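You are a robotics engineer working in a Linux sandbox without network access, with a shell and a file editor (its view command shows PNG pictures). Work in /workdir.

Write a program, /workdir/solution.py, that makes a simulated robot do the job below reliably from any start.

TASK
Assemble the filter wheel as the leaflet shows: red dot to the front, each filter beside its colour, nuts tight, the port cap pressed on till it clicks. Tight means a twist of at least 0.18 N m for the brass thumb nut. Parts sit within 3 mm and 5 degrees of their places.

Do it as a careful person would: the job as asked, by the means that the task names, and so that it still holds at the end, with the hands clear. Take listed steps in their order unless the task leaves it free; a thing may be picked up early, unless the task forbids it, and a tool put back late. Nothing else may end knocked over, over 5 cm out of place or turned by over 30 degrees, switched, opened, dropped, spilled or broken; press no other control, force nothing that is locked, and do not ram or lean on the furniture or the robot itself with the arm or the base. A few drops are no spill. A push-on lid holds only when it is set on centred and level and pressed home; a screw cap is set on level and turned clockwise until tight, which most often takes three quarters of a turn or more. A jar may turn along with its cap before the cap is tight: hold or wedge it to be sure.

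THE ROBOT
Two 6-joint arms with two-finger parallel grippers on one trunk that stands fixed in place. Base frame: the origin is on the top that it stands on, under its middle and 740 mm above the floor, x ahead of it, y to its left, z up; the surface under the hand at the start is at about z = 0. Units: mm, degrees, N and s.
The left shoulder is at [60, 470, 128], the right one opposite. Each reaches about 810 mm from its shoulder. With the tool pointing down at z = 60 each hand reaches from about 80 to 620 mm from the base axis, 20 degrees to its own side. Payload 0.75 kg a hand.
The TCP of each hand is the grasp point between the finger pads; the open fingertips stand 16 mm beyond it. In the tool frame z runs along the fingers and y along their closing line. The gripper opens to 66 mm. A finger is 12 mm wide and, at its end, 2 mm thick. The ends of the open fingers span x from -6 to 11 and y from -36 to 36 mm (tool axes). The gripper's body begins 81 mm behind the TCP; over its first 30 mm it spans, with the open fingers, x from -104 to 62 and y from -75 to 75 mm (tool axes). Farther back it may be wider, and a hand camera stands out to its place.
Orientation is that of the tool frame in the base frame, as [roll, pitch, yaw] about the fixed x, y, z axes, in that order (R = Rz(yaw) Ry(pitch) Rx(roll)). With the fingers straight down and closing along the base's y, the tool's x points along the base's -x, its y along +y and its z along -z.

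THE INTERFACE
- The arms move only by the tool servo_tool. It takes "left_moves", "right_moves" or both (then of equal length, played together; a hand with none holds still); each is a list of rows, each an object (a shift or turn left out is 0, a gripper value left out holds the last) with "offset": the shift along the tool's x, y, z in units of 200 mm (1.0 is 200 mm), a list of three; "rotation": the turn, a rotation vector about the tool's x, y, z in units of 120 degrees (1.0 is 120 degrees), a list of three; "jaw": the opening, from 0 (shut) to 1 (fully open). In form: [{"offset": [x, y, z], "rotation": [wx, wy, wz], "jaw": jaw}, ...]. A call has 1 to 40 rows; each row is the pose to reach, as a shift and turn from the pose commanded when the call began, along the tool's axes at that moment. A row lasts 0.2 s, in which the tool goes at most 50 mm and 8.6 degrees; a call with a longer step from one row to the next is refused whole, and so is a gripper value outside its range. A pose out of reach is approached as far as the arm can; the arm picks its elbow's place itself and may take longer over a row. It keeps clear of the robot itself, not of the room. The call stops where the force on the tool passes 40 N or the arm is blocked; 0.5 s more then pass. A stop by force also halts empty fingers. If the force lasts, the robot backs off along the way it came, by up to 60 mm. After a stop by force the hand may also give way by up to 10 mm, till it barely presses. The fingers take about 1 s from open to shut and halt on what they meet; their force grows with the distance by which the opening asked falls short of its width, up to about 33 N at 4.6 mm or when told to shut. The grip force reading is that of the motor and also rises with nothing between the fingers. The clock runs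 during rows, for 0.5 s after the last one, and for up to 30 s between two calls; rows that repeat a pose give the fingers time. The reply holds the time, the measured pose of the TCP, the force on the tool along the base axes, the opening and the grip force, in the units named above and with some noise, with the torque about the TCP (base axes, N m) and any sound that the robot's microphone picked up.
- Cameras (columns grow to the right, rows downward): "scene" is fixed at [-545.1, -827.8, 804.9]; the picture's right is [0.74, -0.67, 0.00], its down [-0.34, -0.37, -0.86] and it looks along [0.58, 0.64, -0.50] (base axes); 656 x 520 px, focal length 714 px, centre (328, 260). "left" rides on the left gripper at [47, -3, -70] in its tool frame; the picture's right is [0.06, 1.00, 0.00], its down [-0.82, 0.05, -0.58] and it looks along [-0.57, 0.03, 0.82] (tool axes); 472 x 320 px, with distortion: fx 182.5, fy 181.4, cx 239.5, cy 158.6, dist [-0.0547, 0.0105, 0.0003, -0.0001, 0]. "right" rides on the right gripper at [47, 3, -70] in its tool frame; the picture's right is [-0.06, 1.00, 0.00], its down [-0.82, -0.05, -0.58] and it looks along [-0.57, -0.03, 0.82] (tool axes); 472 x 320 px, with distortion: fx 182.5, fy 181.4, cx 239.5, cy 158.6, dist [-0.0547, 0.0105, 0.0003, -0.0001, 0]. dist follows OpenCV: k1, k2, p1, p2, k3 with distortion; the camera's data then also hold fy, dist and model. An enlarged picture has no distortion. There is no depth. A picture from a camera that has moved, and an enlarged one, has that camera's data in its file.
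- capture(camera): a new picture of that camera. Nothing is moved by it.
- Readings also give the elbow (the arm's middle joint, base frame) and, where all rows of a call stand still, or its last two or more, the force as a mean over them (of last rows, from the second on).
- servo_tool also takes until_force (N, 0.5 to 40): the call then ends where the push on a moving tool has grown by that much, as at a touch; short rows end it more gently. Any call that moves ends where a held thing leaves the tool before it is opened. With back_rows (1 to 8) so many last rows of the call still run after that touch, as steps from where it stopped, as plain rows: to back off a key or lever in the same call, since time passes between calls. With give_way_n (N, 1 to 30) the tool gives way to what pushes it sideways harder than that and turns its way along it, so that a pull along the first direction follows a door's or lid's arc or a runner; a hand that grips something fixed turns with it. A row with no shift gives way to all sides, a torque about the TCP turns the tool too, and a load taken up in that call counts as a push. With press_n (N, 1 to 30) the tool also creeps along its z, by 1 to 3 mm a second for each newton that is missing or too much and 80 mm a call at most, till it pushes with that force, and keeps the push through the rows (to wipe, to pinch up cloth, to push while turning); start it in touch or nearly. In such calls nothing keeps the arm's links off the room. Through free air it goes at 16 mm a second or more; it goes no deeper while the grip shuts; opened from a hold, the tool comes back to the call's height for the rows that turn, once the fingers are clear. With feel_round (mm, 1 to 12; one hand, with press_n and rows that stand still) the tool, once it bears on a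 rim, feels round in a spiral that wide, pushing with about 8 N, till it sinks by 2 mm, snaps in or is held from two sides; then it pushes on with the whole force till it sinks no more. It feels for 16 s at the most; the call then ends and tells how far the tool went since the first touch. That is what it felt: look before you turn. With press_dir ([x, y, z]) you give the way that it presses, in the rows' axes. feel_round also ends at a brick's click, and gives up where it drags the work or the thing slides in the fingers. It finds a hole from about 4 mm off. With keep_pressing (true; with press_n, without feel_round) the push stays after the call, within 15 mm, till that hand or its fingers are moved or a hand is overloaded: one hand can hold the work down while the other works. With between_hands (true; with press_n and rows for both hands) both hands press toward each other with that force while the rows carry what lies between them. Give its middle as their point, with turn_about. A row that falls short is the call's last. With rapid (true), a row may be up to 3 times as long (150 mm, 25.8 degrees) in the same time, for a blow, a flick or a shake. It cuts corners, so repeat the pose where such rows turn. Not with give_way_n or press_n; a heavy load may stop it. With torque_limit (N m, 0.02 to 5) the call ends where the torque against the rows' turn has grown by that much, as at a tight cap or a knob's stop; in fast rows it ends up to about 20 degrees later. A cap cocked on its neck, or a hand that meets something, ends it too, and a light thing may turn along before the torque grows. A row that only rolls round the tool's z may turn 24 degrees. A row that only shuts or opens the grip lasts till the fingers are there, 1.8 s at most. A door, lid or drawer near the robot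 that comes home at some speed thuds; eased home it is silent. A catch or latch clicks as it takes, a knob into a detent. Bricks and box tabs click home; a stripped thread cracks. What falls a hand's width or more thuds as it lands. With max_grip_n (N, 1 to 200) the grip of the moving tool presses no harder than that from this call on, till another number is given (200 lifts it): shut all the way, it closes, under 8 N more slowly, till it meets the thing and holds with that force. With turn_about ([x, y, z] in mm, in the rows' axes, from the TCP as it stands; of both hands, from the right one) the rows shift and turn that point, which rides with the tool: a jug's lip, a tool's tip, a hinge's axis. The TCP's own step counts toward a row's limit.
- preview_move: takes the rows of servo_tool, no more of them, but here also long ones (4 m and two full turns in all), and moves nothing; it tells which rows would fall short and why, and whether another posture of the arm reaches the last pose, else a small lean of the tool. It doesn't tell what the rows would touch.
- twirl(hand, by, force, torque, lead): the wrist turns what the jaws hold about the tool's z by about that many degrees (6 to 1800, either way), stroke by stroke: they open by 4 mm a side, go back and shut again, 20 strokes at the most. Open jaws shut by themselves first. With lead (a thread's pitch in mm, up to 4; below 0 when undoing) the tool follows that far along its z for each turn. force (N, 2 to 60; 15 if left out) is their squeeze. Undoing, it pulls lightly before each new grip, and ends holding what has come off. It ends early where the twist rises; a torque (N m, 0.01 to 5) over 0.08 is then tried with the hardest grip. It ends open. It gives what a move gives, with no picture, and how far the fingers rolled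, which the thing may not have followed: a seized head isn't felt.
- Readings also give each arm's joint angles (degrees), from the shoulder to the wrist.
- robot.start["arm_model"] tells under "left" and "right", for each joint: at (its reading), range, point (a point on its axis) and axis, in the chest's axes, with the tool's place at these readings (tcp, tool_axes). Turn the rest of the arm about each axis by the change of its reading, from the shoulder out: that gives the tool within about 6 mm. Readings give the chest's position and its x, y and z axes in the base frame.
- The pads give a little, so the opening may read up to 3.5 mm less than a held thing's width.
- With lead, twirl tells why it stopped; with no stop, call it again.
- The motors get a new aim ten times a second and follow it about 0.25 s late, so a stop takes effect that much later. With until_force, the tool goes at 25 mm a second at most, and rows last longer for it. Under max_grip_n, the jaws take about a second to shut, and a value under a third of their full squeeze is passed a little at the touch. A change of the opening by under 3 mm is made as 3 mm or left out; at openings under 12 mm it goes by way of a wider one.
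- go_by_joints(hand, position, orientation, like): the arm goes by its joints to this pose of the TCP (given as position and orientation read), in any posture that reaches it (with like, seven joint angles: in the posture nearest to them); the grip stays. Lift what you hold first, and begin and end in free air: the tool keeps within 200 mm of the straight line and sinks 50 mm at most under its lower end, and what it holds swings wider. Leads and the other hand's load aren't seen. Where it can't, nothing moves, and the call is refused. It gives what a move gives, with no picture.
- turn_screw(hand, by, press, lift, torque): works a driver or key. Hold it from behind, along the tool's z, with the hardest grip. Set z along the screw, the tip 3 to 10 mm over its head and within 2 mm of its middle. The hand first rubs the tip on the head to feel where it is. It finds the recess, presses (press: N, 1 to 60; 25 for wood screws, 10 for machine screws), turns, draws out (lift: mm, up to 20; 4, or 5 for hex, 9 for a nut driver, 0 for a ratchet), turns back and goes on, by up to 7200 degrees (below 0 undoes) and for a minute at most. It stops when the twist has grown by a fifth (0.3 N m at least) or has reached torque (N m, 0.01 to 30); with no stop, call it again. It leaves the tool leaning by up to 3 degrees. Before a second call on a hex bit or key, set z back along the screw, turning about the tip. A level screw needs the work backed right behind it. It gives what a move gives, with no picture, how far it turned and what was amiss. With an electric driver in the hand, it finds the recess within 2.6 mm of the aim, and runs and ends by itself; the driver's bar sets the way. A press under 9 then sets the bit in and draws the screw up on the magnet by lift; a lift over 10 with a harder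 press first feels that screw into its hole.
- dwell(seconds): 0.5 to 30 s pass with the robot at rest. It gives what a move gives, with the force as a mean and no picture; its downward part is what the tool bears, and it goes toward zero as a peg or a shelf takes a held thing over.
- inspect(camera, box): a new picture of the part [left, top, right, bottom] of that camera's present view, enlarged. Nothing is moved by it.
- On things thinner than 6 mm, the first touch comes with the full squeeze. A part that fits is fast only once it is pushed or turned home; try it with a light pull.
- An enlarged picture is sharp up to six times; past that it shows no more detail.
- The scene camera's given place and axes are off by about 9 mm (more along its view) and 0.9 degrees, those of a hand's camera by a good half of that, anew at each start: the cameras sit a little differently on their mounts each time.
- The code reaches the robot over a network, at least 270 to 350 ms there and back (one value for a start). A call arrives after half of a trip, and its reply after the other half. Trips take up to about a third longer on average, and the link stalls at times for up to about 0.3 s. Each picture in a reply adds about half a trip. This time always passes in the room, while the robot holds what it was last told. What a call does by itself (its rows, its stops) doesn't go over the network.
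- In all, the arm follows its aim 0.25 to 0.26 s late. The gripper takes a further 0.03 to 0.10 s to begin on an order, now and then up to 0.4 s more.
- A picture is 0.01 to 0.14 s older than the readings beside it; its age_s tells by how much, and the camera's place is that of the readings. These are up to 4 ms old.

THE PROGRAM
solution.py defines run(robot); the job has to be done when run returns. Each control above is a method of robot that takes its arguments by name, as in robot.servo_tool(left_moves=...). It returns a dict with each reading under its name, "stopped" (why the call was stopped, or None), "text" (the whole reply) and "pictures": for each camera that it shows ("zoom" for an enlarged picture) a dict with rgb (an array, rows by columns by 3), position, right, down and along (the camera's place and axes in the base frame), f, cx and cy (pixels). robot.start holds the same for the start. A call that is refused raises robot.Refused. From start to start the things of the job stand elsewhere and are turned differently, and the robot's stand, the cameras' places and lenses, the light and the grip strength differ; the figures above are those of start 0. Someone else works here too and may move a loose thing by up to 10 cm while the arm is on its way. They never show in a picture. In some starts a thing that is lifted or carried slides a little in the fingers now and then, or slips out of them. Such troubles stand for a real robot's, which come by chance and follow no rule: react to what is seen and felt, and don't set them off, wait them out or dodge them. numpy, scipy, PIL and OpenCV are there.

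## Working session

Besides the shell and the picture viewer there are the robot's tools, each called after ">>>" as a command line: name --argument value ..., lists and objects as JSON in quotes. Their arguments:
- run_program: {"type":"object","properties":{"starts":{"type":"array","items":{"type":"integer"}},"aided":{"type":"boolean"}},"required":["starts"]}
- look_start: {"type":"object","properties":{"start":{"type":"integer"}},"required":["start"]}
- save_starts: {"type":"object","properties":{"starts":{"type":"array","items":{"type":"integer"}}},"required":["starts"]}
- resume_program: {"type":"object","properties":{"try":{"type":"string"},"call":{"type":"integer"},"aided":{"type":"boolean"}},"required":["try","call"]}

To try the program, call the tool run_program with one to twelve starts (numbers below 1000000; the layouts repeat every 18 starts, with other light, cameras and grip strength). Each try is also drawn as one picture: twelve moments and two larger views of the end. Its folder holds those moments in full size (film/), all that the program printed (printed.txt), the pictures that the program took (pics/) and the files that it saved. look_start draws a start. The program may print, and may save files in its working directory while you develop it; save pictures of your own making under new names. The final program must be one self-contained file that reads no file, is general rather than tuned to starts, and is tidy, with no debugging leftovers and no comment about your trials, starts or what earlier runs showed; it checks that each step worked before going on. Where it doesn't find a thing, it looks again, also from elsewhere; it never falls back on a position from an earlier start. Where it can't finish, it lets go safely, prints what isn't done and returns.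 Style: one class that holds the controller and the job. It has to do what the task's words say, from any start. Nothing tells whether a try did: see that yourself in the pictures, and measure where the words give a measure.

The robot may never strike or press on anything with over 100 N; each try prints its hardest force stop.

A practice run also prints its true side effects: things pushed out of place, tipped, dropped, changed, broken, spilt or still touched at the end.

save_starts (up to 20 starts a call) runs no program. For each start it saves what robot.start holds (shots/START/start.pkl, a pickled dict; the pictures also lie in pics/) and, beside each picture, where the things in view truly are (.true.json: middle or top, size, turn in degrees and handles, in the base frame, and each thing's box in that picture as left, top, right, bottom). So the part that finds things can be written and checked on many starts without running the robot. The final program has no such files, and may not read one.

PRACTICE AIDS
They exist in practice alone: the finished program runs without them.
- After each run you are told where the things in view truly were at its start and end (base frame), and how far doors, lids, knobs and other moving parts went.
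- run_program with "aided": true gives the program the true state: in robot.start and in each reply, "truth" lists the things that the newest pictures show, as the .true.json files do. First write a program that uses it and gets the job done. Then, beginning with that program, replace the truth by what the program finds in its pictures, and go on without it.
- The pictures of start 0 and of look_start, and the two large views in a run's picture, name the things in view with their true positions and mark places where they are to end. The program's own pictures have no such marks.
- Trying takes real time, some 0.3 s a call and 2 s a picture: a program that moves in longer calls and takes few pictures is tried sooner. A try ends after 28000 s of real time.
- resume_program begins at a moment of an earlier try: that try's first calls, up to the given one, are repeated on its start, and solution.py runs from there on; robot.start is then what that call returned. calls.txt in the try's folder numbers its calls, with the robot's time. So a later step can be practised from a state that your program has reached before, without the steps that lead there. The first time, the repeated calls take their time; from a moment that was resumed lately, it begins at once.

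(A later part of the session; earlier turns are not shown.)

```bash
cd /workdir; cat -n src/d_job.py | sed -n 1,290p
```

```text
     1	
     2	    # ------------------------------------------------------------ the table
     3	
     4	    def survey(self):
     5	        """Look over the whole table with both hands, from other places than the time before."""
     6	        views = []
     7	        for hand in HANDS:
     8	            for x, y, yaw in SURVEYS[self.surveys % len(SURVEYS)]:
     9	                pose = downward((x, SIDE[hand] * y, 220), SIDE[hand] * yaw)
    10	                self.travel(hand, pose, gap=FULL_GAP)
    11	                views.append(self.look(hand))
    12	        self.surveys += 1
    13	        return views
    14	
    15	    def chart(self, views):
    16	        """Lay the views out on the map, and note where things stand on the table."""
    17	        heights = self.floors() + 10
    18	        self.layers = [top_view(dict(view, pose=self.camera_at(view["hand"], view["joints"])),
    19	                                heights) for view in views]
    20	        taken = coverage(self.layers, marked) > 0.55
    21	        taken = cv2.morphologyEx(taken.astype(np.uint8), cv2.MORPH_OPEN, np.ones((2, 2)))
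    22	        self.clutter = MAP[::2, ::2][taken[::2, ::2] > 0]
    23	
    24	    def prepare(self):
    25	        """Survey the table, find the base, and calibrate both arms against it."""
    26	        self.sightings, self.carriers = [], {}
    27	        for hand in HANDS:
    28	            self.park(hand)
    29	            for _ in range(4):
    30	                if self.sight_fingers(hand):
    31	                    break
    32	                self.turn_aside(hand)
    33	            else:
    34	                raise RuntimeError(f"the {hand} camera does not make out its fingers")
    35	        views = self.survey()
    36	        self.chart(views)
    37	        blue = coverage(self.layers, slate) * (MAP[..., 0] < 520)
    38	        spots = peaks(cv2.blur(cv2.blur(blue, (75, 75)), (15, 15)), 0.2, 1000)
    39	        if not spots:
    40	            raise RuntimeError("the base is not in sight")
    41	        self.carriers["base"] = frame((*spots[0], TABLE_TO_BASE))
    42	        if not all(self.calibrate(hand) for hand in HANDS[::-1]):
    43	            raise RuntimeError("the base is not made out")
    44	        self.chart(views)
    45	        self.spare_cover = self.find(COVER)
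    46	        return True
    47	
    48	    def seat_of(self, part):
    49	        return self.carriers[part.carrier] @ frame(part.seat)
    50	
    51	    def assembly(self, without=None):
    52	        """The solids of the base and of the parts that are on it, but for the one so named."""
    53	        solids = [] if without == "base" else placed(self.carriers["base"], BASE_SOLIDS)
    54	        for part in self.fitted:
    55	            if part.name != without:
    56	                solids += placed(self.seat_of(part), solids_of(part))
    57	        return solids
    58	
    59	    def floors(self):
    60	        """For each place on MAP, the height at which a loose part would lie there."""
    61	        if not self.carriers:
    62	            return np.zeros(MAP.shape[:2])
    63	        base = self.carriers["base"]
    64	        floors = TABLE_TO_BASE * (abs((MAP - base[:2, 3]) @ base[:2, :2]).max(-1) < 77)
    65	        if COVER in self.fitted:
    66	            floors[floors > 0] += NUT_SEAT
    67	        elif WHEEL in self.fitted:
    68	            floors[distances(base[:3, 3]) < WHEEL.radius] += BUSH_HEIGHT + WHEEL_TOP
    69	        return floors
    70	
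    71	    def obstacles(self, spot=(0, 0), spared=0.0):
    72	        """The solids on the table, leaving out loose things within spared mm of the spot."""
    73	        base = self.carriers["base"]
    74	        solids = [*ROBOT_SOLIDS, *self.assembly(), *placed(base, plate(0) + LEAFLET_SOLIDS)]
    75	        for cover in (self.carriers.get("cover"), self.spare_cover):
    76	            if cover is not None:
    77	                solids += placed(cover, plate(EYELET_TOP))
    78	        loose = self.clutter[(np.linalg.norm(self.clutter - spot[:2], axis=1) > spared)
    79	                             & (abs(self.clutter - base[:2, 3]).max(1) > 95)]
    80	        return np.array(solids + [(x, y, 0, 45, 2) for x, y in loose])
    81	
    82	    def resemblance(self, part, layers):
    83	        """For each place on MAP, how much what is there looks like the part, unless it is known."""
    84	        scores, floors = likeness(layers, part.colour, part.hole, part.radius), self.floors()
    85	        known = self.assembly()
    86	        if self.spare_cover is not None and part is not COVER:
    87	            known += placed(self.spare_cover, COVER_SOLIDS)
    88	        seat = self.seat_of(part)[:2, 3]
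    89	        for *spot, _, top, radius in known:
    90	            if radius < 20 and top > at(floors, spot) and np.linalg.norm(seat - spot) > 10:
    91	                scores[distances(spot) < radius] = 0
    92	        for *spot, _, _, radius in ROBOT_SOLIDS:
    93	            scores[distances(spot) < radius + min(part.extent, 60) - 10] = 0
    94	        return scores
    95	
    96	    def candidates(self, part, layers):
    97	        """Places that look like the part, the likeliest first."""
    98	        scores = self.resemblance(part, layers)
    99	        ahead, aside = np.moveaxis(MAP - self.carriers["base"][:2, 3], -1, 0)
   100	        scores[(ahead > 205) & ((abs(aside) < 200) | (aside > 370))] = 0      # the leaflets
   101	        scores[abs(MAP[..., 1]) > 560] = 0
   102	        scores *= 1 - 0.5 * ramp(aside, 260, 340)                             # another kit's parts
   103	        doubtful = np.maximum(abs(ahead), abs(aside)) < 76 + min(part.extent, 60)
   104	        for spot in self.doubted:
   105	            doubtful |= distances(spot) < part.radius
   106	        scores[doubtful] *= 0.4
   107	        return peaks(scores, max(0.06, 0.3 * scores.max()), 1.5 * part.radius)
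   108	
   109	    def look_round(self, part, spot):
   110	        """Places near the spot that look like the part, seen afresh from higher up."""
   111	        hand = min(HANDS, key=lambda hand: np.linalg.norm(spot - self.shoulder[hand][:2]))
   112	        yaw, layers = self.outward(hand, spot), []
   113	        for turn, back in ((0, 110), (0, 20), (SIDE[hand] * 150, 30)):
   114	            over = transform(yawed(yaw + turn, (*spot, 220)), (-back, 0, 0))
   115	            self.travel(hand, downward((max(over[0], 170), *over[1:]), yaw + turn), gap=FULL_GAP)
   116	            layers.append(top_view(self.look(hand), self.floors() + 10))
   117	        return [other for other in self.candidates(part, layers)
   118	                if np.linalg.norm(other - spot) < 200]
   119	
   120	    def places(self, part):
   121	        """Where to look for the part: where it should be, then round about, then anywhere."""
   122	        charted = self.candidates(part, self.layers)
   123	        for spot in charted[:1] if self.left_at is None else [self.left_at]:
   124	            yield spot
   125	            yield from self.look_round(part, spot)[:3]
   126	        yield from charted[1:2]
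   127	        for _ in range(3):
   128	            self.chart(self.survey())
   129	            yield from self.candidates(part, self.layers)[:4]
   130	
   131	    def examine(self, hand, part, spot):
   132	        """The pose of the part if it lies at this spot below the hand, else None."""
   133	        floors = self.floors()
   134	        for attempt in range(2):
   135	            if attempt:
   136	                self.turn_aside(hand)
   137	            wide = top_view(self.look(hand), floors + part.grip[2])
   138	            spots = peaks(self.resemblance(part, [wide]) * (distances(spot) < 25), 0.08, 100)
   139	            if not spots:
   140	                return None
   141	            anchor = frame((*spots[0], at(floors, spots[0])))
   142	            view = self.look(hand, box(anchor, part.extent + 12, 20))
   143	            pose = recognise(view, part, anchor, self.assembly())
   144	            if pose is not None:
   145	                return pose
   146	        return None
   147	
   148	    def find(self, part):
   149	        """Find the part, and measure it from close by."""
   150	        for spot in self.places(part):
   151	            lying = frame((spot[0] - part.grip[0], spot[1], at(self.floors(), spot)))
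   152	            hand, grip = self.choose_grip(part, lying)
   153	            if hand is not None:
   154	                self.travel(hand, raised(grip, 62), gap=FULL_GAP)
   155	                lying = self.examine(hand, part, spot)
   156	                if lying is not None:
   157	                    return lying
   158	            self.doubted.append(spot)
   159	        raise LookupError(f"the {part.name} is not to be found")
   160	
   161	    # ------------------------------------------------------------ choosing
   162	
   163	    def serves(self, hand, part):
   164	        """Whether the hand, pointing straight down, reaches the part's seat."""
   165	        spot = transform(self.seat_of(part), part.grip) + (0, 0, part.entry + 3)
   166	        return self.can_reach(hand, pinch(spot, self.outward(hand, spot)))
   167	
   168	    def choose_seating(self, hand, part, held):
   169	        """The cost and the turn with which a part so held best goes on its seat, if it can."""
   170	        best = DETOUR, None
   171	        lean = abs(righting(held))
   172	        if lean > SEATING_LEAN or not self.serves(hand, part):
   173	            return best
   174	        solids, points = np.array(self.assembly()), hand_points(part.width + 2 * RELEASE)
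   175	        for turn in [0] if part in KEYED else range(0, 360, 10):
   176	            pose = self.seat_of(part) @ yawed(turn) @ invert(held)
   177	            if self.can_reach(hand, raised(pose, part.entry + 3)):
   178	                cost = (self.strain(hand, pose) + 5 * crowding(transform(pose, points), solids, 4)
   179	                        + 3 * (1 + held[0, 0]) * (part is COVER))
   180	                if best[1] is None or cost < best[0]:
   181	                    best = cost, turn
   182	        return best
   183	
   184	    def choose_grip(self, part, lying):
   185	        """The hand and the pose that best take the part, if it can be, straight to its seat."""
   186	        solids = self.obstacles(transform(lying, part.grip), part.extent + 10)
   187	        points = hand_points(part.width + 2 * OPENING)
   188	        options, onward = [], {}
   189	        for hand, grip in product(HANDS, grips(part, lying)):
   190	            if self.can_reach(hand, raised(grip, 12)):
   191	                held = invert(grip) @ lying
   192	                lean = abs(righting(held))
   193	                if part in KEYED or (hand, round(lean)) not in onward:
   194	                    onward[hand, round(lean)] = self.choose_seating(hand, part, held)[0]
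   195	                cost = (self.strain(hand, grip) + crowding(transform(grip, points), solids, 10)
   196	                        + min(onward[hand, round(lean)], DETOUR) + lean
   197	                        + np.linalg.norm(self.wrist_offset(hand, grip)) / 300)
   198	                options.append((cost + 10 * likes(grip, self.tried), hand, grip))
   199	        for _ in range(min(len(options), 40)):
   200	            options.sort(key=lambda option: option[0])
   201	            _, hand, grip = options.pop(0)
   202	            if self.allows(hand, grip):
   203	                return hand, grip
   204	            options = [(cost + 5 * likes(other, [grip]), *rest, other)
   205	                       for cost, *rest, other in options]
   206	        return None, None
   207	
   208	    def free_spot(self):
   209	        """The tool's pose that sets the held part down, as upright as can be, in a free place."""
   210	        hand, part, held = self.hand, self.part, self.held
   211	        lean = np.clip(righting(held), -MOST_LEAN, MOST_LEAN)
   212	        shoulders = [self.shoulder[other] for other in HANDS if self.serves(other, part)]
   213	        body = np.vstack([ring(0, 0, 0, radius)[:, :3]
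   214	                          for radius in np.linspace(0.3, 1, 4) * (part.extent + 8)])
   215	        points, here = hand_points(part.width + 2 * OPENING), self.tool(hand)[:3, 3]
   216	        spots = grid(range(100, 460, 12), self.carriers["base"][1, 3] + span(264, 12), [0])
   217	        best, solids = (np.inf, None), self.obstacles()
   218	        for spot in sorted(spots, key=lambda spot: np.linalg.norm(spot - here)):
   219	            way = np.linalg.norm(spot - here) / 300
   220	            if way > best[0]:
   221	                break
   222	            if not any(250 < np.hypot(*(spot - shoulder)[:2]) < 555 for shoulder in shoulders):
   223	                continue
   224	            for turn in (0, 90, -90) if abs(lean) > SEATING_LEAN else (0,):
   225	                pose = downward(spot, self.outward(hand, spot) + turn, lean)
   226	                pose[:3, 3] += spot - transform(pose @ held, (0, 0, part.height / 2))
   227	                pose = raised(pose, -min(lowest(part, pose @ held), fingertips(pose) - 1))
   228	                if self.can_reach(hand, raised(pose, 25)):
   229	                    taken = np.vstack([body + spot, transform(pose, points)])
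   230	                    cost = way + self.strain(hand, pose) + crowding(taken, solids, 20)
   231	                    best = min(best, (cost, pose), key=lambda option: option[0])
   232	        if best[1] is None:
   233	            raise RuntimeError("there is no place to set it down")
   234	        return best[1]
   235	
   236	    # ------------------------------------------------------------ measuring
   237	
   238	    def sight_held(self):
   239	        """Measure where the part is in the hand; it may have slid or swung between the pads."""
   240	        hand, part = self.hand, self.part
   241	        view = self.look(hand, box(self.tool(hand) @ self.held, part.extent + 6, 18))
   242	        view["pose"] = self.true_mount(hand)
   243	        middle = frame(transform(self.held, part.grip))
   244	        stance = invert(middle) @ self.held
   245	        shape = posed(part.edges, stance)
   246	        spread, best = (2, 1.5, 2, 2, 3, 3 if part in KEYED else 0.1), 0.5
   247	        for shifts, swing in ((grid(span(4, 0.7), span(2.8, 0.7), span(3, 1)), 0),
   248	                              (grid(span(10, 1), span(1, 1), span(10, 1)), 36)):
   249	            pose = sweep(view, shape, middle, shifts, grid([0], span(swing, 4), [0]), 2.5)
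   250	            pose, match, _ = fit(view, shape, pose, spread, (8, 5, 3, 3))
   251	            if match > best:
   252	                best, self.held = match, pose @ stance
   253	            if match > 0.75:
   254	                break
   255	
   256	    def sight_carrier(self, name):
   257	        """Measure the base, the wheel or the cover from where the hand is."""
   258	        hand, pose = self.hand, self.carriers[name]
   259	        view = self.look(hand, box(pose, 70, 30))
   260	        if self.held is not None and self.part is not COVER:
   261	            load = transform(invert(self.true_mount(hand)) @ self.held, hull(self.part, 1))
   262	            view["blind"] = paint(view, view["blind"].astype(np.uint8), load) > 0
   263	        edges = {"base": base_edges, "wheel": wheel_edges, "cover": cover_edges}[name]
   264	        shape = screened(edges, placed(invert(pose), self.assembly(without=name)))
   265	        spread, best = (1, 1, 1, 0.3, 0.3, 1), 0.5
   266	        for doubt in (0, 4):
   267	            found = sweep(view, shape, pose, grid(span(doubt, 1), span(doubt, 1), [0]),
   268	                          grid([0], [0], span(22 if name == "wheel" else 0, 1)))
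   269	            found, match, _ = fit(view, shape, found, spread)
   270	            if match > best:
   271	                best, self.carriers[name] = match, levelled(found)
   272	            if match > 0.7:
   273	                break
   274	        return best > 0.5
   275	
   276	    def sight_seated(self):
   277	        """The pose of the part as it lies on or over its seat, or None if it is not seen there."""
   278	        hand, part = self.hand, self.part
   279	        seat = self.seat_of(part)
   280	        view = self.look(hand, box(seat, part.extent + 8, part.entry + part.height))
   281	        shape = screened(part.edges, placed(invert(seat), self.assembly()))
   282	        spread, best = (2, 2, 3, 4, 4, 3 if part in KEYED else 0.1), (0.55, None)
   283	        for heights in ([0], [part.rest], np.arange(0, part.entry + 2, 1.5)):
   284	            pose = sweep(view, shape, seat, grid(span(2, 0.5), span(2, 0.5), heights),
   285	                         grid([0], [0], span(22 if part is WHEEL else 0, 1)), 2.5)
   286	            pose, match, _ = fit(view, shape, pose, spread, (8, 5, 3, 3))
   287	            best = max(best, (match, pose), key=lambda option: option[0])
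   288	            if match > 0.8:
   289	                break
   290	        return best[1]
```

```bash
cd /workdir; cat -n src/d_job.py | sed -n 290,540p; cat src/z_dev.py; cat dev/ed.py dev/show.py
```

```text
   290	        return best[1]
   291	
   292	    def inspect_seat(self, rest, slack=1.0):
   293	        """Look if the part lies level, at most rest mm over its seat. Gives that and its pose."""
   294	        hand, part, seen = self.hand, self.part, None
   295	        over = transform(self.seat_of(part), part.grip) + (0, 0, 47 + part.rest)
   296	        self.move(hand, pinch(over, yaw_of(self.tool(hand))), gap=FULL_GAP)
   297	        for attempt in range(2):
   298	            if attempt:
   299	                self.turn_aside(hand)
   300	                self.sight_carrier(part.carrier)
   301	            pose = self.sight_seated()
   302	            if pose is not None:
   303	                seen, miss = pose, pose[:3, 3] - self.seat_of(part)[:3, 3]
   304	                excess = np.hypot(*miss[:2]) / 2.2, (miss[2] - rest) / 1.6, tilt_of(pose) / 3.5
   305	                if max(excess) < slack:
   306	                    return True, pose
   307	        return False, seen
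   308	
   309	    # ------------------------------------------------------------ handling
   310	
   311	    def holding(self):
   312	        return self.gap(self.hand) > 6
   313	
   314	    def pick(self, lying):
   315	        """Take the part up from where it lies."""
   316	        part = self.part
   317	        hand, grip = self.choose_grip(part, lying)
   318	        self.left_at = transform(lying, part.grip)[:2]
   319	        if hand is None:
   320	            raise RuntimeError("neither hand can take it")
   321	        self.tried.append(grip)
   322	        if np.linalg.norm(difference(self.tool(hand), grip)[[0, 1, 3, 4, 5]]) > 35:
   323	            self.travel(hand, raised(grip, 62))
   324	        self.move(hand, raised(grip, 45), gap=part.width + 2 * OPENING)
   325	        self.arrive(hand, grip)
   326	        self.set_gap(hand, 0)
   327	        if not -4.5 < self.gap(hand) - part.width < 1.5:
   328	            raise RuntimeError("the fingers have not got it")
   329	        self.held = invert(self.tool(hand)) @ lying
   330	        self.held[1, 3] -= transform(self.held, part.grip)[1]
   331	        self.clicked = False
   332	        self.doubted.append(lying[:2, 3])
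   333	        away = np.linalg.norm(self.clutter - lying[:2, 3], axis=1) > part.extent + 10
   334	        self.clutter = self.clutter[away]
   335	        self.rise(hand)
   336	
   337	    def let_go(self):
   338	        """Take the load off the arm, open the fingers a little and go up."""
   339	        hand = self.hand
   340	        if self.held is not None:
   341	            self.left_at = transform(self.tool(hand) @ self.held, self.part.grip)[:2]
   342	            self.held = None
   343	        self.relax(hand)
   344	        self.set_gap(hand, self.gap(hand) + 2 * RELEASE + 1.5)
   345	        self.move(hand, raised(self.tool(hand), 22), 6)
   346	
   347	    def set_down(self):
   348	        """Set the held part down where it can be taken better."""
   349	        hand = self.hand
   350	        self.rise(hand)
   351	        self.sight_held()
   352	        pose = self.free_spot()
   353	        self.travel(hand, raised(pose, 45))
   354	        self.move(hand, raised(pose, 12), 15)
   355	        self.move(hand, raised(pose, -2.5), 4, free=False)
   356	        self.let_go()
   357	
   358	    def lower(self, goal):
   359	        """Lower the lined-up part gently till it goes no further. True if it has gone in."""
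   360	        hand, part = self.hand, self.part
   361	        joints, height = self.joints(hand), part.entry - 2.5
   362	        drops = np.linspace(0, self.above(hand, goal) - height, 5)[1:]
   363	        self.follow(hand, joints + np.outer(drops, self.dip(hand, joints)), free=False)
   364	        shift = self.joints(hand) - self.posture(hand, raised(goal, self.above(hand, goal)))
   365	        while (self.above(hand, goal) > part.rest + 0.3 and height > part.rest - 4
   366	               and self.above(hand, goal) < height + 7
   367	               and self.reading[hand + "_ft_force"][2] < BINDING):
   368	            height -= min(5, max(height - part.rest + 1.5, 2.5))
   369	            start = min(self.above(hand, goal), height + 5)
   370	            self.follow(hand, [self.posture(hand, raised(goal, between)) + shift
   371	                               for between in np.linspace(start, height, 3)[1:]], free=False)
   372	        return self.above(hand, goal) < (part.entry + part.rest) / 2 + 0.8
   373	
   374	    def insert(self, turn):
   375	        """Set the held part on its seat, with this turn, and let it go."""
   376	        hand, part = self.hand, self.part
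   377	        for _ in range(3):
   378	            self.travel(hand, raised(self.seat_of(part) @ yawed(turn) @ invert(self.held),
   379	                                     part.entry + 35))
   380	            self.sight_held()
   381	            self.sight_carrier(part.carrier)
   382	            if abs(righting(self.held)) > SEATING_LEAN + 4:
   383	                raise RuntimeError("it has swung round in the fingers")
   384	            goal = self.seat_of(part) @ yawed(turn) @ invert(self.held)
   385	            self.move(hand, raised(goal, part.entry + 2 * HOVER), 10)
   386	            self.line_up(hand, raised(goal, part.entry), 0.55, 0.25 if part is COVER else 1.0)
   387	            if self.lower(goal):
   388	                self.let_go()
   389	                return
   390	            self.relax(hand)
   391	        raise RuntimeError("it does not go on its seat")
   392	
   393	    def press(self, pose, forces):
   394	        """Press the part down with the fingertips, harder and harder unless it clicks."""
   395	        hand, part = self.hand, self.part
   396	        over = transform(pose, (0, 0, part.height)) + (0, 0, 9)
   397	        over = pinch(over, yaw_of(self.tool(hand)), aside=3.4)
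   398	        self.move(hand, raised(over, 25), gap=min(part.width - 5, 20))
   399	        self.arrive(hand, over, (1.2, 1.2, 3))
   400	        for force in forces:
   401	            self.servo(hand, [self.aim[hand]] * 8, press_n=force)
   402	            if self.clicked:
   403	                break
   404	        self.move(hand, raised(over, 20), 8)
   405	
   406	    def screw(self, pose):
   407	        """Turn the nut down stroke by stroke, and on till the pads slip on it. True if tight."""
   408	        hand, part = self.hand, self.part
   409	        spot = np.array([*pose[:2, 3], self.seat_of(part)[2, 3] + 9.5])
   410	        start = pinch(spot, self.outward(hand, spot) + STROKE / 2, aside=1.0)
   411	
   412	        def take_hold():
   413	            self.set_gap(hand, part.width + 10)
   414	            back = self.joints(hand)[5] - self.posture(hand, start)[5]
   415	            self.roll(hand, SIDE[hand] * back, 22)
   416	            if (abs(difference(start, self.tool(hand))[:3]) > (1.4, 1.6, 1.8)).any():
   417	                self.arrive(hand, start, (1.2, 1.4, 1.6))
   418	                self.relax(hand)
   419	            self.set_gap(hand, 0)
   420	            if not -4.5 < self.gap(hand) - part.width < 1.5:
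   421	                raise RuntimeError("the fingers have not got it")
   422	
   423	        self.move(hand, pinch(spot + (0, 0, 25), yaw_of(self.tool(hand)), aside=0))
   424	        twist = 0
   425	        for _ in range(14):
   426	            take_hold()
   427	            self.roll(hand, STROKE, 10, torque_limit=0.12)
   428	            if self.reading["stopped"]:
   429	                for _ in range(2):
   430	                    take_hold()
   431	                    twist = max([self.roll(hand, 9, 3) for _ in range(4)])
   432	                if twist > TIGHT:
   433	                    break
   434	        self.let_go()
   435	        return twist > TIGHT
   436	
   437	    # ------------------------------------------------------------ the job
   438	
   439	    def settle(self):
   440	        """See that the part sits on its seat, and make it fast. False if it does not."""
   441	        part = self.part
   442	        sits, pose = self.inspect_seat(part.rest)
   443	        if pose is not None and not sits:
   444	            self.press(pose, [6])
   445	            sits, pose = self.inspect_seat(part.rest, 1.35)
   446	        if sits and part in NUTS:
   447	            sits = self.screw(pose) and self.inspect_seat(0, 1.35)[0]
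   448	        if sits and part is CAP:
   449	            self.press(pose, [12, 20, 28])
   450	            sits = self.clicked and self.inspect_seat(0, 1.35)[0]
   451	        if sits and part in KEYED:
   452	            self.carriers[part.name] = levelled(pose)
   453	        return sits
   454	
   455	    def install(self):
   456	        """Take the part in work one step on its way. True once it is fitted."""
   457	        part, seat = self.part, self.seat_of(self.part)[:2, 3]
   458	        if self.left_at is not None and np.linalg.norm(self.left_at - seat) < 20:
   459	            if self.serves(self.hand, part) and self.settle():
   460	                return True
   461	        self.pick(self.find(part))
   462	        turn = self.choose_seating(self.hand, part, self.held)[1]
   463	        if turn is None:
   464	            self.set_down()
   465	        else:
   466	            self.insert(turn)
   467	        return False
   468	
   469	    def align_wheel(self):
   470	        """Turn the wheel by its hub toward the front. True once the red dot is there."""
   471	        wheel = self.carriers["wheel"]
   472	        hand, grip = self.choose_grip(WHEEL, wheel)
   473	        if hand is None:
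   474	            raise RuntimeError("neither hand can take the hub")
   475	        self.travel(hand, raised(grip, 55), gap=FULL_GAP)
   476	        if not (self.sight_carrier("base") and self.sight_carrier("wheel")):
   477	            self.tried.append(grip)
   478	            raise RuntimeError("the wheel is not made out")
   479	        self.carriers["wheel"] = red_to_front(self.look(hand), self.carriers["wheel"])
   480	        error = wrap(yaw_of(self.carriers["wheel"]) - yaw_of(self.carriers["base"]))
   481	        if abs(error) < 1.2:
   482	            return True
   483	        grip[:3, 3] += self.carriers["wheel"][:3, 3] - wheel[:3, 3]
   484	        self.move(hand, raised(grip, 25), gap=WHEEL.width + 8)
   485	        self.arrive(hand, grip, (1.2, 1.2, 1.6))
   486	        self.relax(hand)
   487	        self.set_gap(hand, 0)
   488	        self.roll(hand, np.clip(error, -25, 25), 2)
   489	        self.let_go()
   490	        return False
   491	
   492	    def back_off(self):
   493	        """Get the hand at work empty and clear."""
   494	        if self.held is not None and self.holding():
   495	            self.set_down()
   496	        else:
   497	            self.let_go()
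   498	
   499	    def persist(self, step, name, tries):
   500	        """Repeat the step till it is done, backing off after each trouble."""
   501	        troubled, self.tried = False, []
   502	        for _ in range(tries):
   503	            try:
   504	                if troubled:
   505	                    self.back_off()
   506	                    troubled = False
   507	                if step():
   508	                    return
   509	            except (RuntimeError, self.robot.Refused) as trouble:
   510	                print(f"{name}: {trouble}")
   511	                troubled = True
   512	        raise LookupError(f"{name} does not succeed")
   513	
   514	    def assemble(self):
   515	        self.persist(self.prepare, "finding the base", 3)
   516	        for part in STEPS:
   517	            if part in (CELLS[0], COVER):
   518	                self.persist(self.align_wheel, "turning the wheel", 12)
   519	            if part is COVER:
   520	                self.spare_cover = None
   521	            self.part, self.left_at = part, None
   522	            self.persist(self.install, f"fitting the {part.name}", 14)
   523	            self.fitted.append(part)
   524	
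   525	    def run(self):
   526	        try:
   527	            self.assemble()
   528	            print("The filter wheel is assembled.")
   529	        except LookupError as trouble:
   530	            missing = ", ".join(part.name for part in STEPS if part not in self.fitted)
   531	            print(f"Stopping: {trouble}. Not done: {missing}.")
   532	        for step in (self.back_off, *(partial(self.park, hand) for hand in HANDS)):
   533	            try:
   534	                step()
   535	            except (RuntimeError, self.robot.Refused) as trouble:
   536	                print(f"standing clear: {trouble}")


import os, sys, pickle, time, traceback, functools; sys.path.insert(0, '/workdir/dev')
from rec import Rec, load
LOG = open('dbg.txt', 'w'); J = None; RESUME = None; C = FilterWheelJob
def dbg(*a):
    np.set_printoptions(precision=2, suppress=True, linewidth=200)
    print(f"[{J.robot.n} t{J.reading['clock']:.0f}]", *[f"{x:.2f}" if isinstance(x, (float, np.floating)) else x for x in a], file=LOG, flush=True)
_print = print
def print(*a, **k):
    _print(*a, **k)
    if 'file' not in k: dbg('PRINT', *a, J.hand, J.tool(J.hand)[:3, 3], J.gap(J.hand))
def news(r): return ' | '.join(l[:70] for l in r['text'].split('\n') if not l.startswith(('left', 'right', 'clock', 'chest')))
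def P(p): return None if p is None else np.r_[p[:3, 3], yaw_of(p), tilt_of(p)].round(1)
_fit = fit; FITS = open('fits.pkl', 'wb'); MATCHES = []
def fit(view, shape, pose, spread, *a, **k):
    out = _fit(view, shape, pose, spread, *a, **k)
    fr = sys._getframe(1); fr = fr.f_back if fr.f_code.co_name == 'measure' else fr; who = fr.f_code.co_name
    MATCHES.append(round(float(out[1]), 2))
    if who not in ('sight_base', 'sight_fingers'):
        if len(MATCHES) == 1:
            loc = fr.f_locals
            pickle.dump((J.robot.n, who, getattr(loc.get('part'), 'name', loc.get('name')), {k: v for k, v in view.items() if k != 'pixels'}, pose, out[:2], {k: v for k, v in loc.items() if isinstance(v, np.ndarray) and v.shape == (4, 4) or k == 'screens'}), FITS); FITS.flush()
        if MATCHES[-1] >= max(MATCHES):
            seen = invert(view['pose']) @ out[0]; im = view['rgb'][..., ::-1].copy(); px = project(view, transform(seen, shape(invert(seen)[:3, 3])[:, :3]))
            for p, c in zip(px, lookup(view, view['blind'], px)[1]):
                if c: cv2.circle(im, tuple(int(v) for v in p.round()), 1, (0, 255, 0), -1)
            cv2.imwrite(f'fit_{J.robot.n}_{who}.png', im)
    return out
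def hook(name, after, before=None):
    f = getattr(C, name)
    def g(s, *a, **k):
        b = before(s, *a, **k) if before else None
        out = f(s, *a, **k); after(s, out, b, *a, **k); return out
    setattr(C, name, g)
def F(s): return np.array(s.reading[s.hand + '_ft_force'])
hook('look', lambda s, o, b, *a: MATCHES.clear())
hook('examine', lambda s, o, b, h, p, spot: dbg('examine', p.name, h, spot, MATCHES, P(o)))
hook('look_round', lambda s, o, b, p, spot: dbg('round', spot, o))
hook('survey', lambda s, o, b: dbg('survey'))
hook('calibrate', lambda s, o, b, h: dbg('calib', h, o, len(s.sightings), P(s.carriers['base']), s.faults[h]))
hook('arrive', lambda s, o, b, h, p, *a: dbg('arrive', s.robot.n - b, difference(p, s.tool(h))[:3]), lambda s, *a: s.robot.n)
hook('pick', lambda s, o, b, l: dbg('picked', s.hand, P(s.tried[-1]), s.gap(s.hand), 'grip', s.reading[s.hand + '_gripper_force']))
hook('sight_held', lambda s, o, b: dbg('held', MATCHES, s.held[:3, 3] - b[:3, 3], 'lean', righting(b), righting(s.held), s.held[:3, 3]), lambda s: s.held)
hook('sight_carrier', lambda s, o, b, n: dbg('carrier', n, MATCHES, difference(b, s.carriers[n])[[0, 1, 2, 5]], yaw_of(s.carriers[n])), lambda s, n: s.carriers[n])
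hook('sight_seated', lambda s, o, b: dbg('check', MATCHES, None if o is None else difference(s.seat_of(s.part), o)))
hook('line_up', lambda s, o, b, h, p, *a: dbg('line', s.robot.n - b, difference(p, s.tool(h))), lambda s, *a: s.robot.n)
hook('lower', lambda s, o, b, g: dbg('lower', o, s.robot.n - b, difference(g, s.tool(s.hand)), F(s), news(s.reading)), lambda s, *a: s.robot.n)
hook('free_spot', lambda s, o, b: dbg('free', P(o)))
hook('choose_grip', lambda s, o, b, *a: s.robot.n - b != 1 and dbg('previews', s.robot.n - b, o[0], P(o[1])), lambda s, *a: s.robot.n)
hook('roll', lambda s, o, b, h, a, st, **k: st < 15 and dbg('roll', round(a), round(abs(s.joints(h)[5] - b)), o, s.gap(h), s.tool(h)[:3, 3], news(s.reading)), lambda s, h, *a, **k: s.joints(h)[5])
hook('command', lambda s, o, b, h, r, a, **k: ('press_n' in k or 'heard' in s.reading['text'] or 'out of reach' in s.reading['text']) and dbg('cmd', k, s.tool(h)[:3, 3], F(s), news(s.reading)))
def snap(s, step, name, tries):
    d = {k: v for k, v in s.__dict__.items() if k not in ('robot', 'reading', 'fitted', 'part')}
    d['fitted'] = [p.name for p in s.fitted]; d['layers'] = [[np.float16(x) for x in l] for l in d['layers']] if s.layers is not None and not s.fitted else None
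    pickle.dump(d, open(f'state_{s.robot.n}.pkl', 'wb')); dbg('==== ' + name)
hook('persist', lambda *a: None, snap)
def resume(robot):
    global J
    import glob
    folder, call = RESUME; J = C.__new__(C); J.__dict__.update(pickle.load(open(f'{folder}/state_{call}.pkl', 'rb')))
    root = [f for f in sorted(glob.glob('/workdir/runs/*_' + folder.split('_')[-1])) if f <= folder and 'finding' in open(f + '/dbg.txt').readline()][-1]
    first = sorted(glob.glob(root + '/state_*.pkl'), key=lambda f: int(f.split('_')[-1][:-4]))[1]
    J.layers = [[np.float32(x) for x in l] for l in pickle.load(open(first, 'rb'))['layers']]
    J.fitted = [p for p in STEPS if p.name in J.fitted]; J.robot = Rec(robot); J.robot.n = call; J.part = STEPS[len(J.fitted)]
    J.robot.start = next(load(root))[2]
    for n, (_, _, r) in enumerate(load(folder), 0 if folder == root else int(open(folder + '/dbg.txt').readline()[1:].split()[0])):
        if 'left_position' in r: J.reading = r
        if n == call: break
def do(parts):
    for part in parts:
        if part in (CELLS[0], COVER) and WHEEL in J.fitted: J.persist(J.align_wheel, "turning the wheel", 12)
        if part is COVER: J.spare_cover = None
        J.part, J.left_at = part, None
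        J.persist(J.install, f"fitting the {part.name}", 14); J.fitted.append(part)
EXPERIMENT = None
def run(robot):
    global J
    try:
        if RESUME: resume(robot)
        else: J = C(Rec(robot))
        if EXPERIMENT: EXPERIMENT()
        elif RESUME: do(STEPS[len(J.fitted):]); [J.park(h) for h in HANDS]
        else: J.run()
    except Exception:
        dbg(traceback.format_exc()); _print(traceback.format_exc()[-300:])
    _print(len(J.fitted), 'cpu', round(time.process_time()))
import re
def sub(p,a,b,n=1):
    p='/workdir/src/'+p+'.py'; s=open(p).read(); assert s.count(a)>=1,(p,a); assert n!=1 or s.count(a)==1,(p,a,s.count(a)); open(p,'w').write(s.replace(a,b))
def method(p,name,new):
    """replace a method or function (up to the next def / section mark at its level)"""
    p='/workdir/src/'+p+'.py'; s=open(p).read()
    m=re.search(r'^( *)def '+name+r'\(',s,re.M); ind=m.group(1)
    e=re.search(r'^ {0,%d}[^ \n]'%len(ind),s[s.index('\n',m.end()):],re.M)
    end=len(s) if e is None else s.index('\n',m.end())+e.start()
    tail=s[end:]; gap='' if not tail else '\n' if ind else '\n\n'
    open(p,'w').write(s[:m.start()]+(new.strip('\n')+'\n'+gap if new.strip() else '')+tail)
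"""show.py cols scale run:call,call ..."""
import sys,glob,cv2,os,numpy as np; sys.path[:0]=['/workdir/dev','/workdir']
from rec import load; from mont import mont
ims=[]
if os.path.exists('/tmp/m.png'): os.remove('/tmp/m.png')
for a in sys.argv[3:]:
    run,cs=a.split(':'); run=glob.glob(f'/workdir/runs/{run}*')[0] if '_' not in run else glob.glob('/workdir/runs/'+run.replace('_','_start'))[0]; cs=[int(c) for c in cs.split(',')]; got={}
    for c in cs:
        f=sorted(glob.glob(f'{run}/fit_{c}_*.png'))
        if f: got[c]=cv2.imread(f[-1])
    if len(got)<len(cs):
      for n,(name,k,r) in enumerate(load(run)):
        if n in cs and n not in got and r.get('pictures'): got[n]=next(iter(r['pictures'].values()))['rgb'][...,::-1].copy()
        if n>=max(cs): break
    for c in cs:
        if c in got: cv2.putText(got[c],f'{run[-3:]}:{c}',(3,14),0,.5,(0,0,255),1); ims.append(got[c])
mont(ims,'/tmp/m.png',int(sys.argv[1]),float(sys.argv[2]))
```

```bash
cd /workdir; cat /tmp/t4.py; cat dev/lib.py dev/fits.py; ls runs | tail -30; ls runs/021_start114 | grep -v fit_ | head -40; grep -n "roll" runs/021_start114/dbg.txt | head -60
```

```text
import sys,os; sys.path[:0]=['/workdir/dev']
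exec(open('/workdir/dev/lib.py').read())
from fits import fits
import time
for run,n,w,name,view,guess,out,loc in fits('021*','sight_held'):
    part=PARTS[name]; middle,stance=loc['middle'],loc['stance']; shape=posed(part.edges,stance); res=[]; t=time.time()
    for swing,doubt,sp in ((0,4,0.2),(0,4,3),(10,8,3),(-10,8,3),(20,8,3),(-20,8,3),(32,8,3),(-32,8,3)):
        pose=sweep(view,shape,middle@frame(turn=(0,swing,0)),grid(span(doubt,doubt/6),span(2,1),span(doubt,doubt/4)),blur=2.5)
        pose,m,_=fit(view,shape,pose,(2,1.5,2,sp,sp,3 if part in KEYED else .1),(8,5,3,3))
        res.append(f"{m:.2f}@{righting(pose@stance)-righting(middle@stance):5.1f}")
        if swing==0: res[-1]+=str((pose@stance)[[0,2],3].round(1))
    print(run,n,name[:8].ljust(8),*res,round(time.time()-t,1))
"""the sources without the dev footer"""
import numpy as np
np.set_printoptions(precision=2,suppress=True,linewidth=200)
exec(''.join(open(f'/workdir/src/{n}.py').read() for n in ('a_geo','b_parts','c_ctl','d_job')))
def dbg(*a): pass
PARTS={p.name:p for p in STEPS}
def overlay(view,shape,pose,label='',colour=(0,255,0),im=None):
    seen=invert(view['pose'])@pose; im=view['rgb'][...,::-1].copy() if im is None else im
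    px=project(view,transform(seen,shape(invert(seen)[:3,3])[:,:3]))
    for p,c in zip(px,lookup(view,view['blind'],px)[1]):
        if c: cv2.circle(im,tuple(int(v) for v in p.round()),1,colour,-1)
    cv2.putText(im,label,(3,14),0,.5,(0,0,255),1); return im
import pickle,glob,numpy as np
def fits(pattern='018_*',who=None,part=None):
    for run in sorted(glob.glob('/workdir/runs/'+pattern)):
        try: f=open(run+'/fits.pkl','rb')
        except FileNotFoundError: continue
        while True:
            try: x=pickle.load(f)
            except Exception: break
            if (who is None or x[1]==who) and (part is None or part in (x[2] or '')):
                x[3]['pixels']=x[3]['rgb'].astype(np.float32)
                yield (run.split('start')[-1],)+x
012_start102
012_start103
012_start104
012_start106
012_start90
012_start92
012_start93
012_start96
012_start97
012_start99
013_start106
013_start92
014_start112
014_start114
015_start114
016_start114
017_start106
017_start112
018_start108
018_start109
018_start111
018_start115
018_start117
018_start120
019_start130
019_start135
020_start132
020_start148
021_start114
021_start117
calls.txt
dbg.txt
film
film.png
fits.pkl
log.pkl
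pics
printed.txt
solution.py
state_0.pkl
state_1172.pkl
state_1473.pkl
state_200.pkl
state_240.pkl
state_247.pkl
state_274.pkl
state_304.pkl
state_338.pkl
state_369.pkl
state_413.pkl
state_447.pkl
state_482.pkl
state_509.pkl
state_516.pkl
state_549.pkl
state_675.pkl
state_85.pkl
155:[610 t960] roll 300 299 0.02 25.00 [248.21  36.35  86.84] 
156:[614 t973] roll 300 299 0.07 24.60 [248.71  36.15  86.64] 
157:[618 t986] roll 300 299 0.08 24.60 [248.61  36.24  86.74] 
158:[622 t1001] roll 300 300 0.04 25.00 [248.81  36.25  86.14] 
159:[626 t1014] roll 300 299 0.04 24.60 [248.81  36.05  86.44] 
160:[630 t1029] roll 300 300 0.06 25.00 [248.71  36.14  86.14] 
161:[634 t1044] roll 300 299 0.05 25.00 [248.81  36.15  85.94] 
162:[638 t1053] roll 300 67 -0.12 24.60 [249.73  36.36  86.14] stopped in row 8 (left hand): the torque grew by the amount asked; the
163:[642 t1059] roll 9 7 0.17 24.60 [248.52  36.26  85.82] 
164:[643 t1061] roll 9 9 0.11 25.00 [248.62  36.27  85.83] 
165:[644 t1062] roll 9 9 0.16 24.60 [248.62  36.16  85.84] 
166:[645 t1064] roll 9 8 0.21 25.00 [248.42  35.37  86.24] 
167:[649 t1070] roll 9 8 0.12 24.60 [248.61  35.66  86.14] 
168:[650 t1071] roll 9 9 0.14 25.00 [248.51  35.55  86.14] 
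169:[651 t1073] roll 9 9 0.14 24.60 [248.61  35.76  86.24] 
170:[652 t1074] roll 9 8 0.23 25.00 [248.32  35.47  85.94] 
171:[656 t1080] roll 300 11 -0.14 25.00 [248.92  36.36  86.23] stopped in row 3 (left hand): the torque grew by the amount asked; the
172:[660 t1085] roll 9 8 0.13 25.00 [248.82  36.36  86.02] 
173:[661 t1086] roll 9 9 0.15 24.60 [248.83  36.27  86.03] 
174:[662 t1088] roll 9 10 0.11 24.60 [248.93  36.37  86.02] 
175:[663 t1090] roll 9 8 0.28 25.00 [248.42  35.36  86.14] 
176:[667 t1095] roll 9 8 0.13 24.60 [248.71  35.56  86.14] 
177:[668 t1096] roll 9 9 0.15 24.60 [248.71  35.56  86.14] 
178:[669 t1098] roll 9 10 0.08 24.60 [248.72  35.86  86.12] 
179:[670 t1100] roll 9 8 0.28 25.00 [248.42  35.36  86.24] 
224:[1122 t1517] roll 300 299 0.01 24.60 [249.3  -88.83  87.33] 
225:[1126 t1530] roll 300 299 0.00 24.60 [249.29 -88.83  86.63] 
226:[1130 t1544] roll 300 299 0.03 25.00 [249.28 -88.73  86.34] 
227:[1134 t1558] roll 300 300 0.00 24.60 [249.27 -88.63  86.14] 
228:[1138 t1572] roll 300 299 0.01 25.00 [249.49 -89.05  86.  ] 
229:[1142 t1585] roll 300 300 0.02 24.60 [249.5  -89.15  86.1 ] 
230:[1146 t1599] roll 300 299 -0.01 24.60 [249.48 -88.83  85.83] 
231:[1150 t1608] roll 300 94 -0.17 24.60 [248.94 -88.04  86.32] stopped in row 11 (right hand): the torque grew by the amount asked; t
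232:[1154 t1614] roll 9 8 0.23 24.60 [249.63 -88.02  86.16] 
233:[1155 t1616] roll 9 10 0.12 24.60 [249.54 -88.24  86.13] 
234:[1156 t1618] roll 9 8 0.20 24.60 [249.94 -88.12  86.16] 
235:[1157 t1620] roll 9 9 0.22 25.00 [251.15 -88.44  86.16] 
236:[1161 t1625] roll 9 7 0.27 24.60 [249.94 -88.22  86.26] 
237:[1162 t1626] roll 9 10 0.11 24.60 [249.65 -88.43  86.24] 
238:[1163 t1628] roll 9 8 0.22 24.60 [250.04 -88.32  86.16] 
239:[1164 t1630] roll 9 9 0.24 25.00 [251.34 -88.32  85.99] 
256:[1249 t1748] roll 300 300 0.00 24.60 [378.75 -26.21  87.09] 
258:[1256 t1767] roll 300 300 0.02 24.60 [378.62 -25.27  86.62] 
259:[1260 t1781] roll 300 299 -0.01 24.60 [378.57 -27.01  86.19] 
261:[1268 t1800] roll 300 299 0.06 24.60 [378.35 -26.31  87.43] 
263:[1275 t1817] roll 300 299 0.06 24.60 [378.83 -25.67  86.11] 
264:[1279 t1830] roll 300 300 0.03 24.60 [378.75 -26.49  85.49] 
265:[1283 t1844] roll 300 299 0.02 24.60 [378.63 -25.88  85.42] 
266:[1287 t1854] roll 300 104 -0.16 25.00 [378.51 -25.06  84.93] stopped in row 12 (right hand): the torque grew by the amount asked; t
267:[1291 t1860] roll 9 8 0.10 24.60 [379.12 -25.35  84.96] 
268:[1292 t1862] roll 9 8 0.23 24.60 [378.93 -25.44  85.06] 
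269:[1293 t1863] roll 9 9 0.24 25.00 [380.33 -25.64  85.01] 
270:[1294 t1865] roll 9 9 0.13 24.60 [382.46 -26.64  85.34] 
272:[1306 t1881] roll 9 8 0.13 24.60 [376.73 -26.12  83.91] 
273:[1307 t1882] roll 9 9 0.21 24.60 [375.74 -26.13  84.19] 
274:[1308 t1884] roll 9 9 0.19 25.00 [375.02 -25.62  84.08] 
275:[1309 t1886] roll 9 10 0.09 25.00 [374.2  -24.71  84.26] 
277:[1319 t1899] roll 300 2 -0.10 24.60 [378.03 -25.92  85.44] stopped in row 2 (right hand): the torque grew by the amount asked; th
278:[1323 t1904] roll 9 8 0.12 25.00 [376.74 -26.23  85.62] 
279:[1324 t1906] roll 9 9 0.16 25.00 [376.53 -25.92  85.53] 
```

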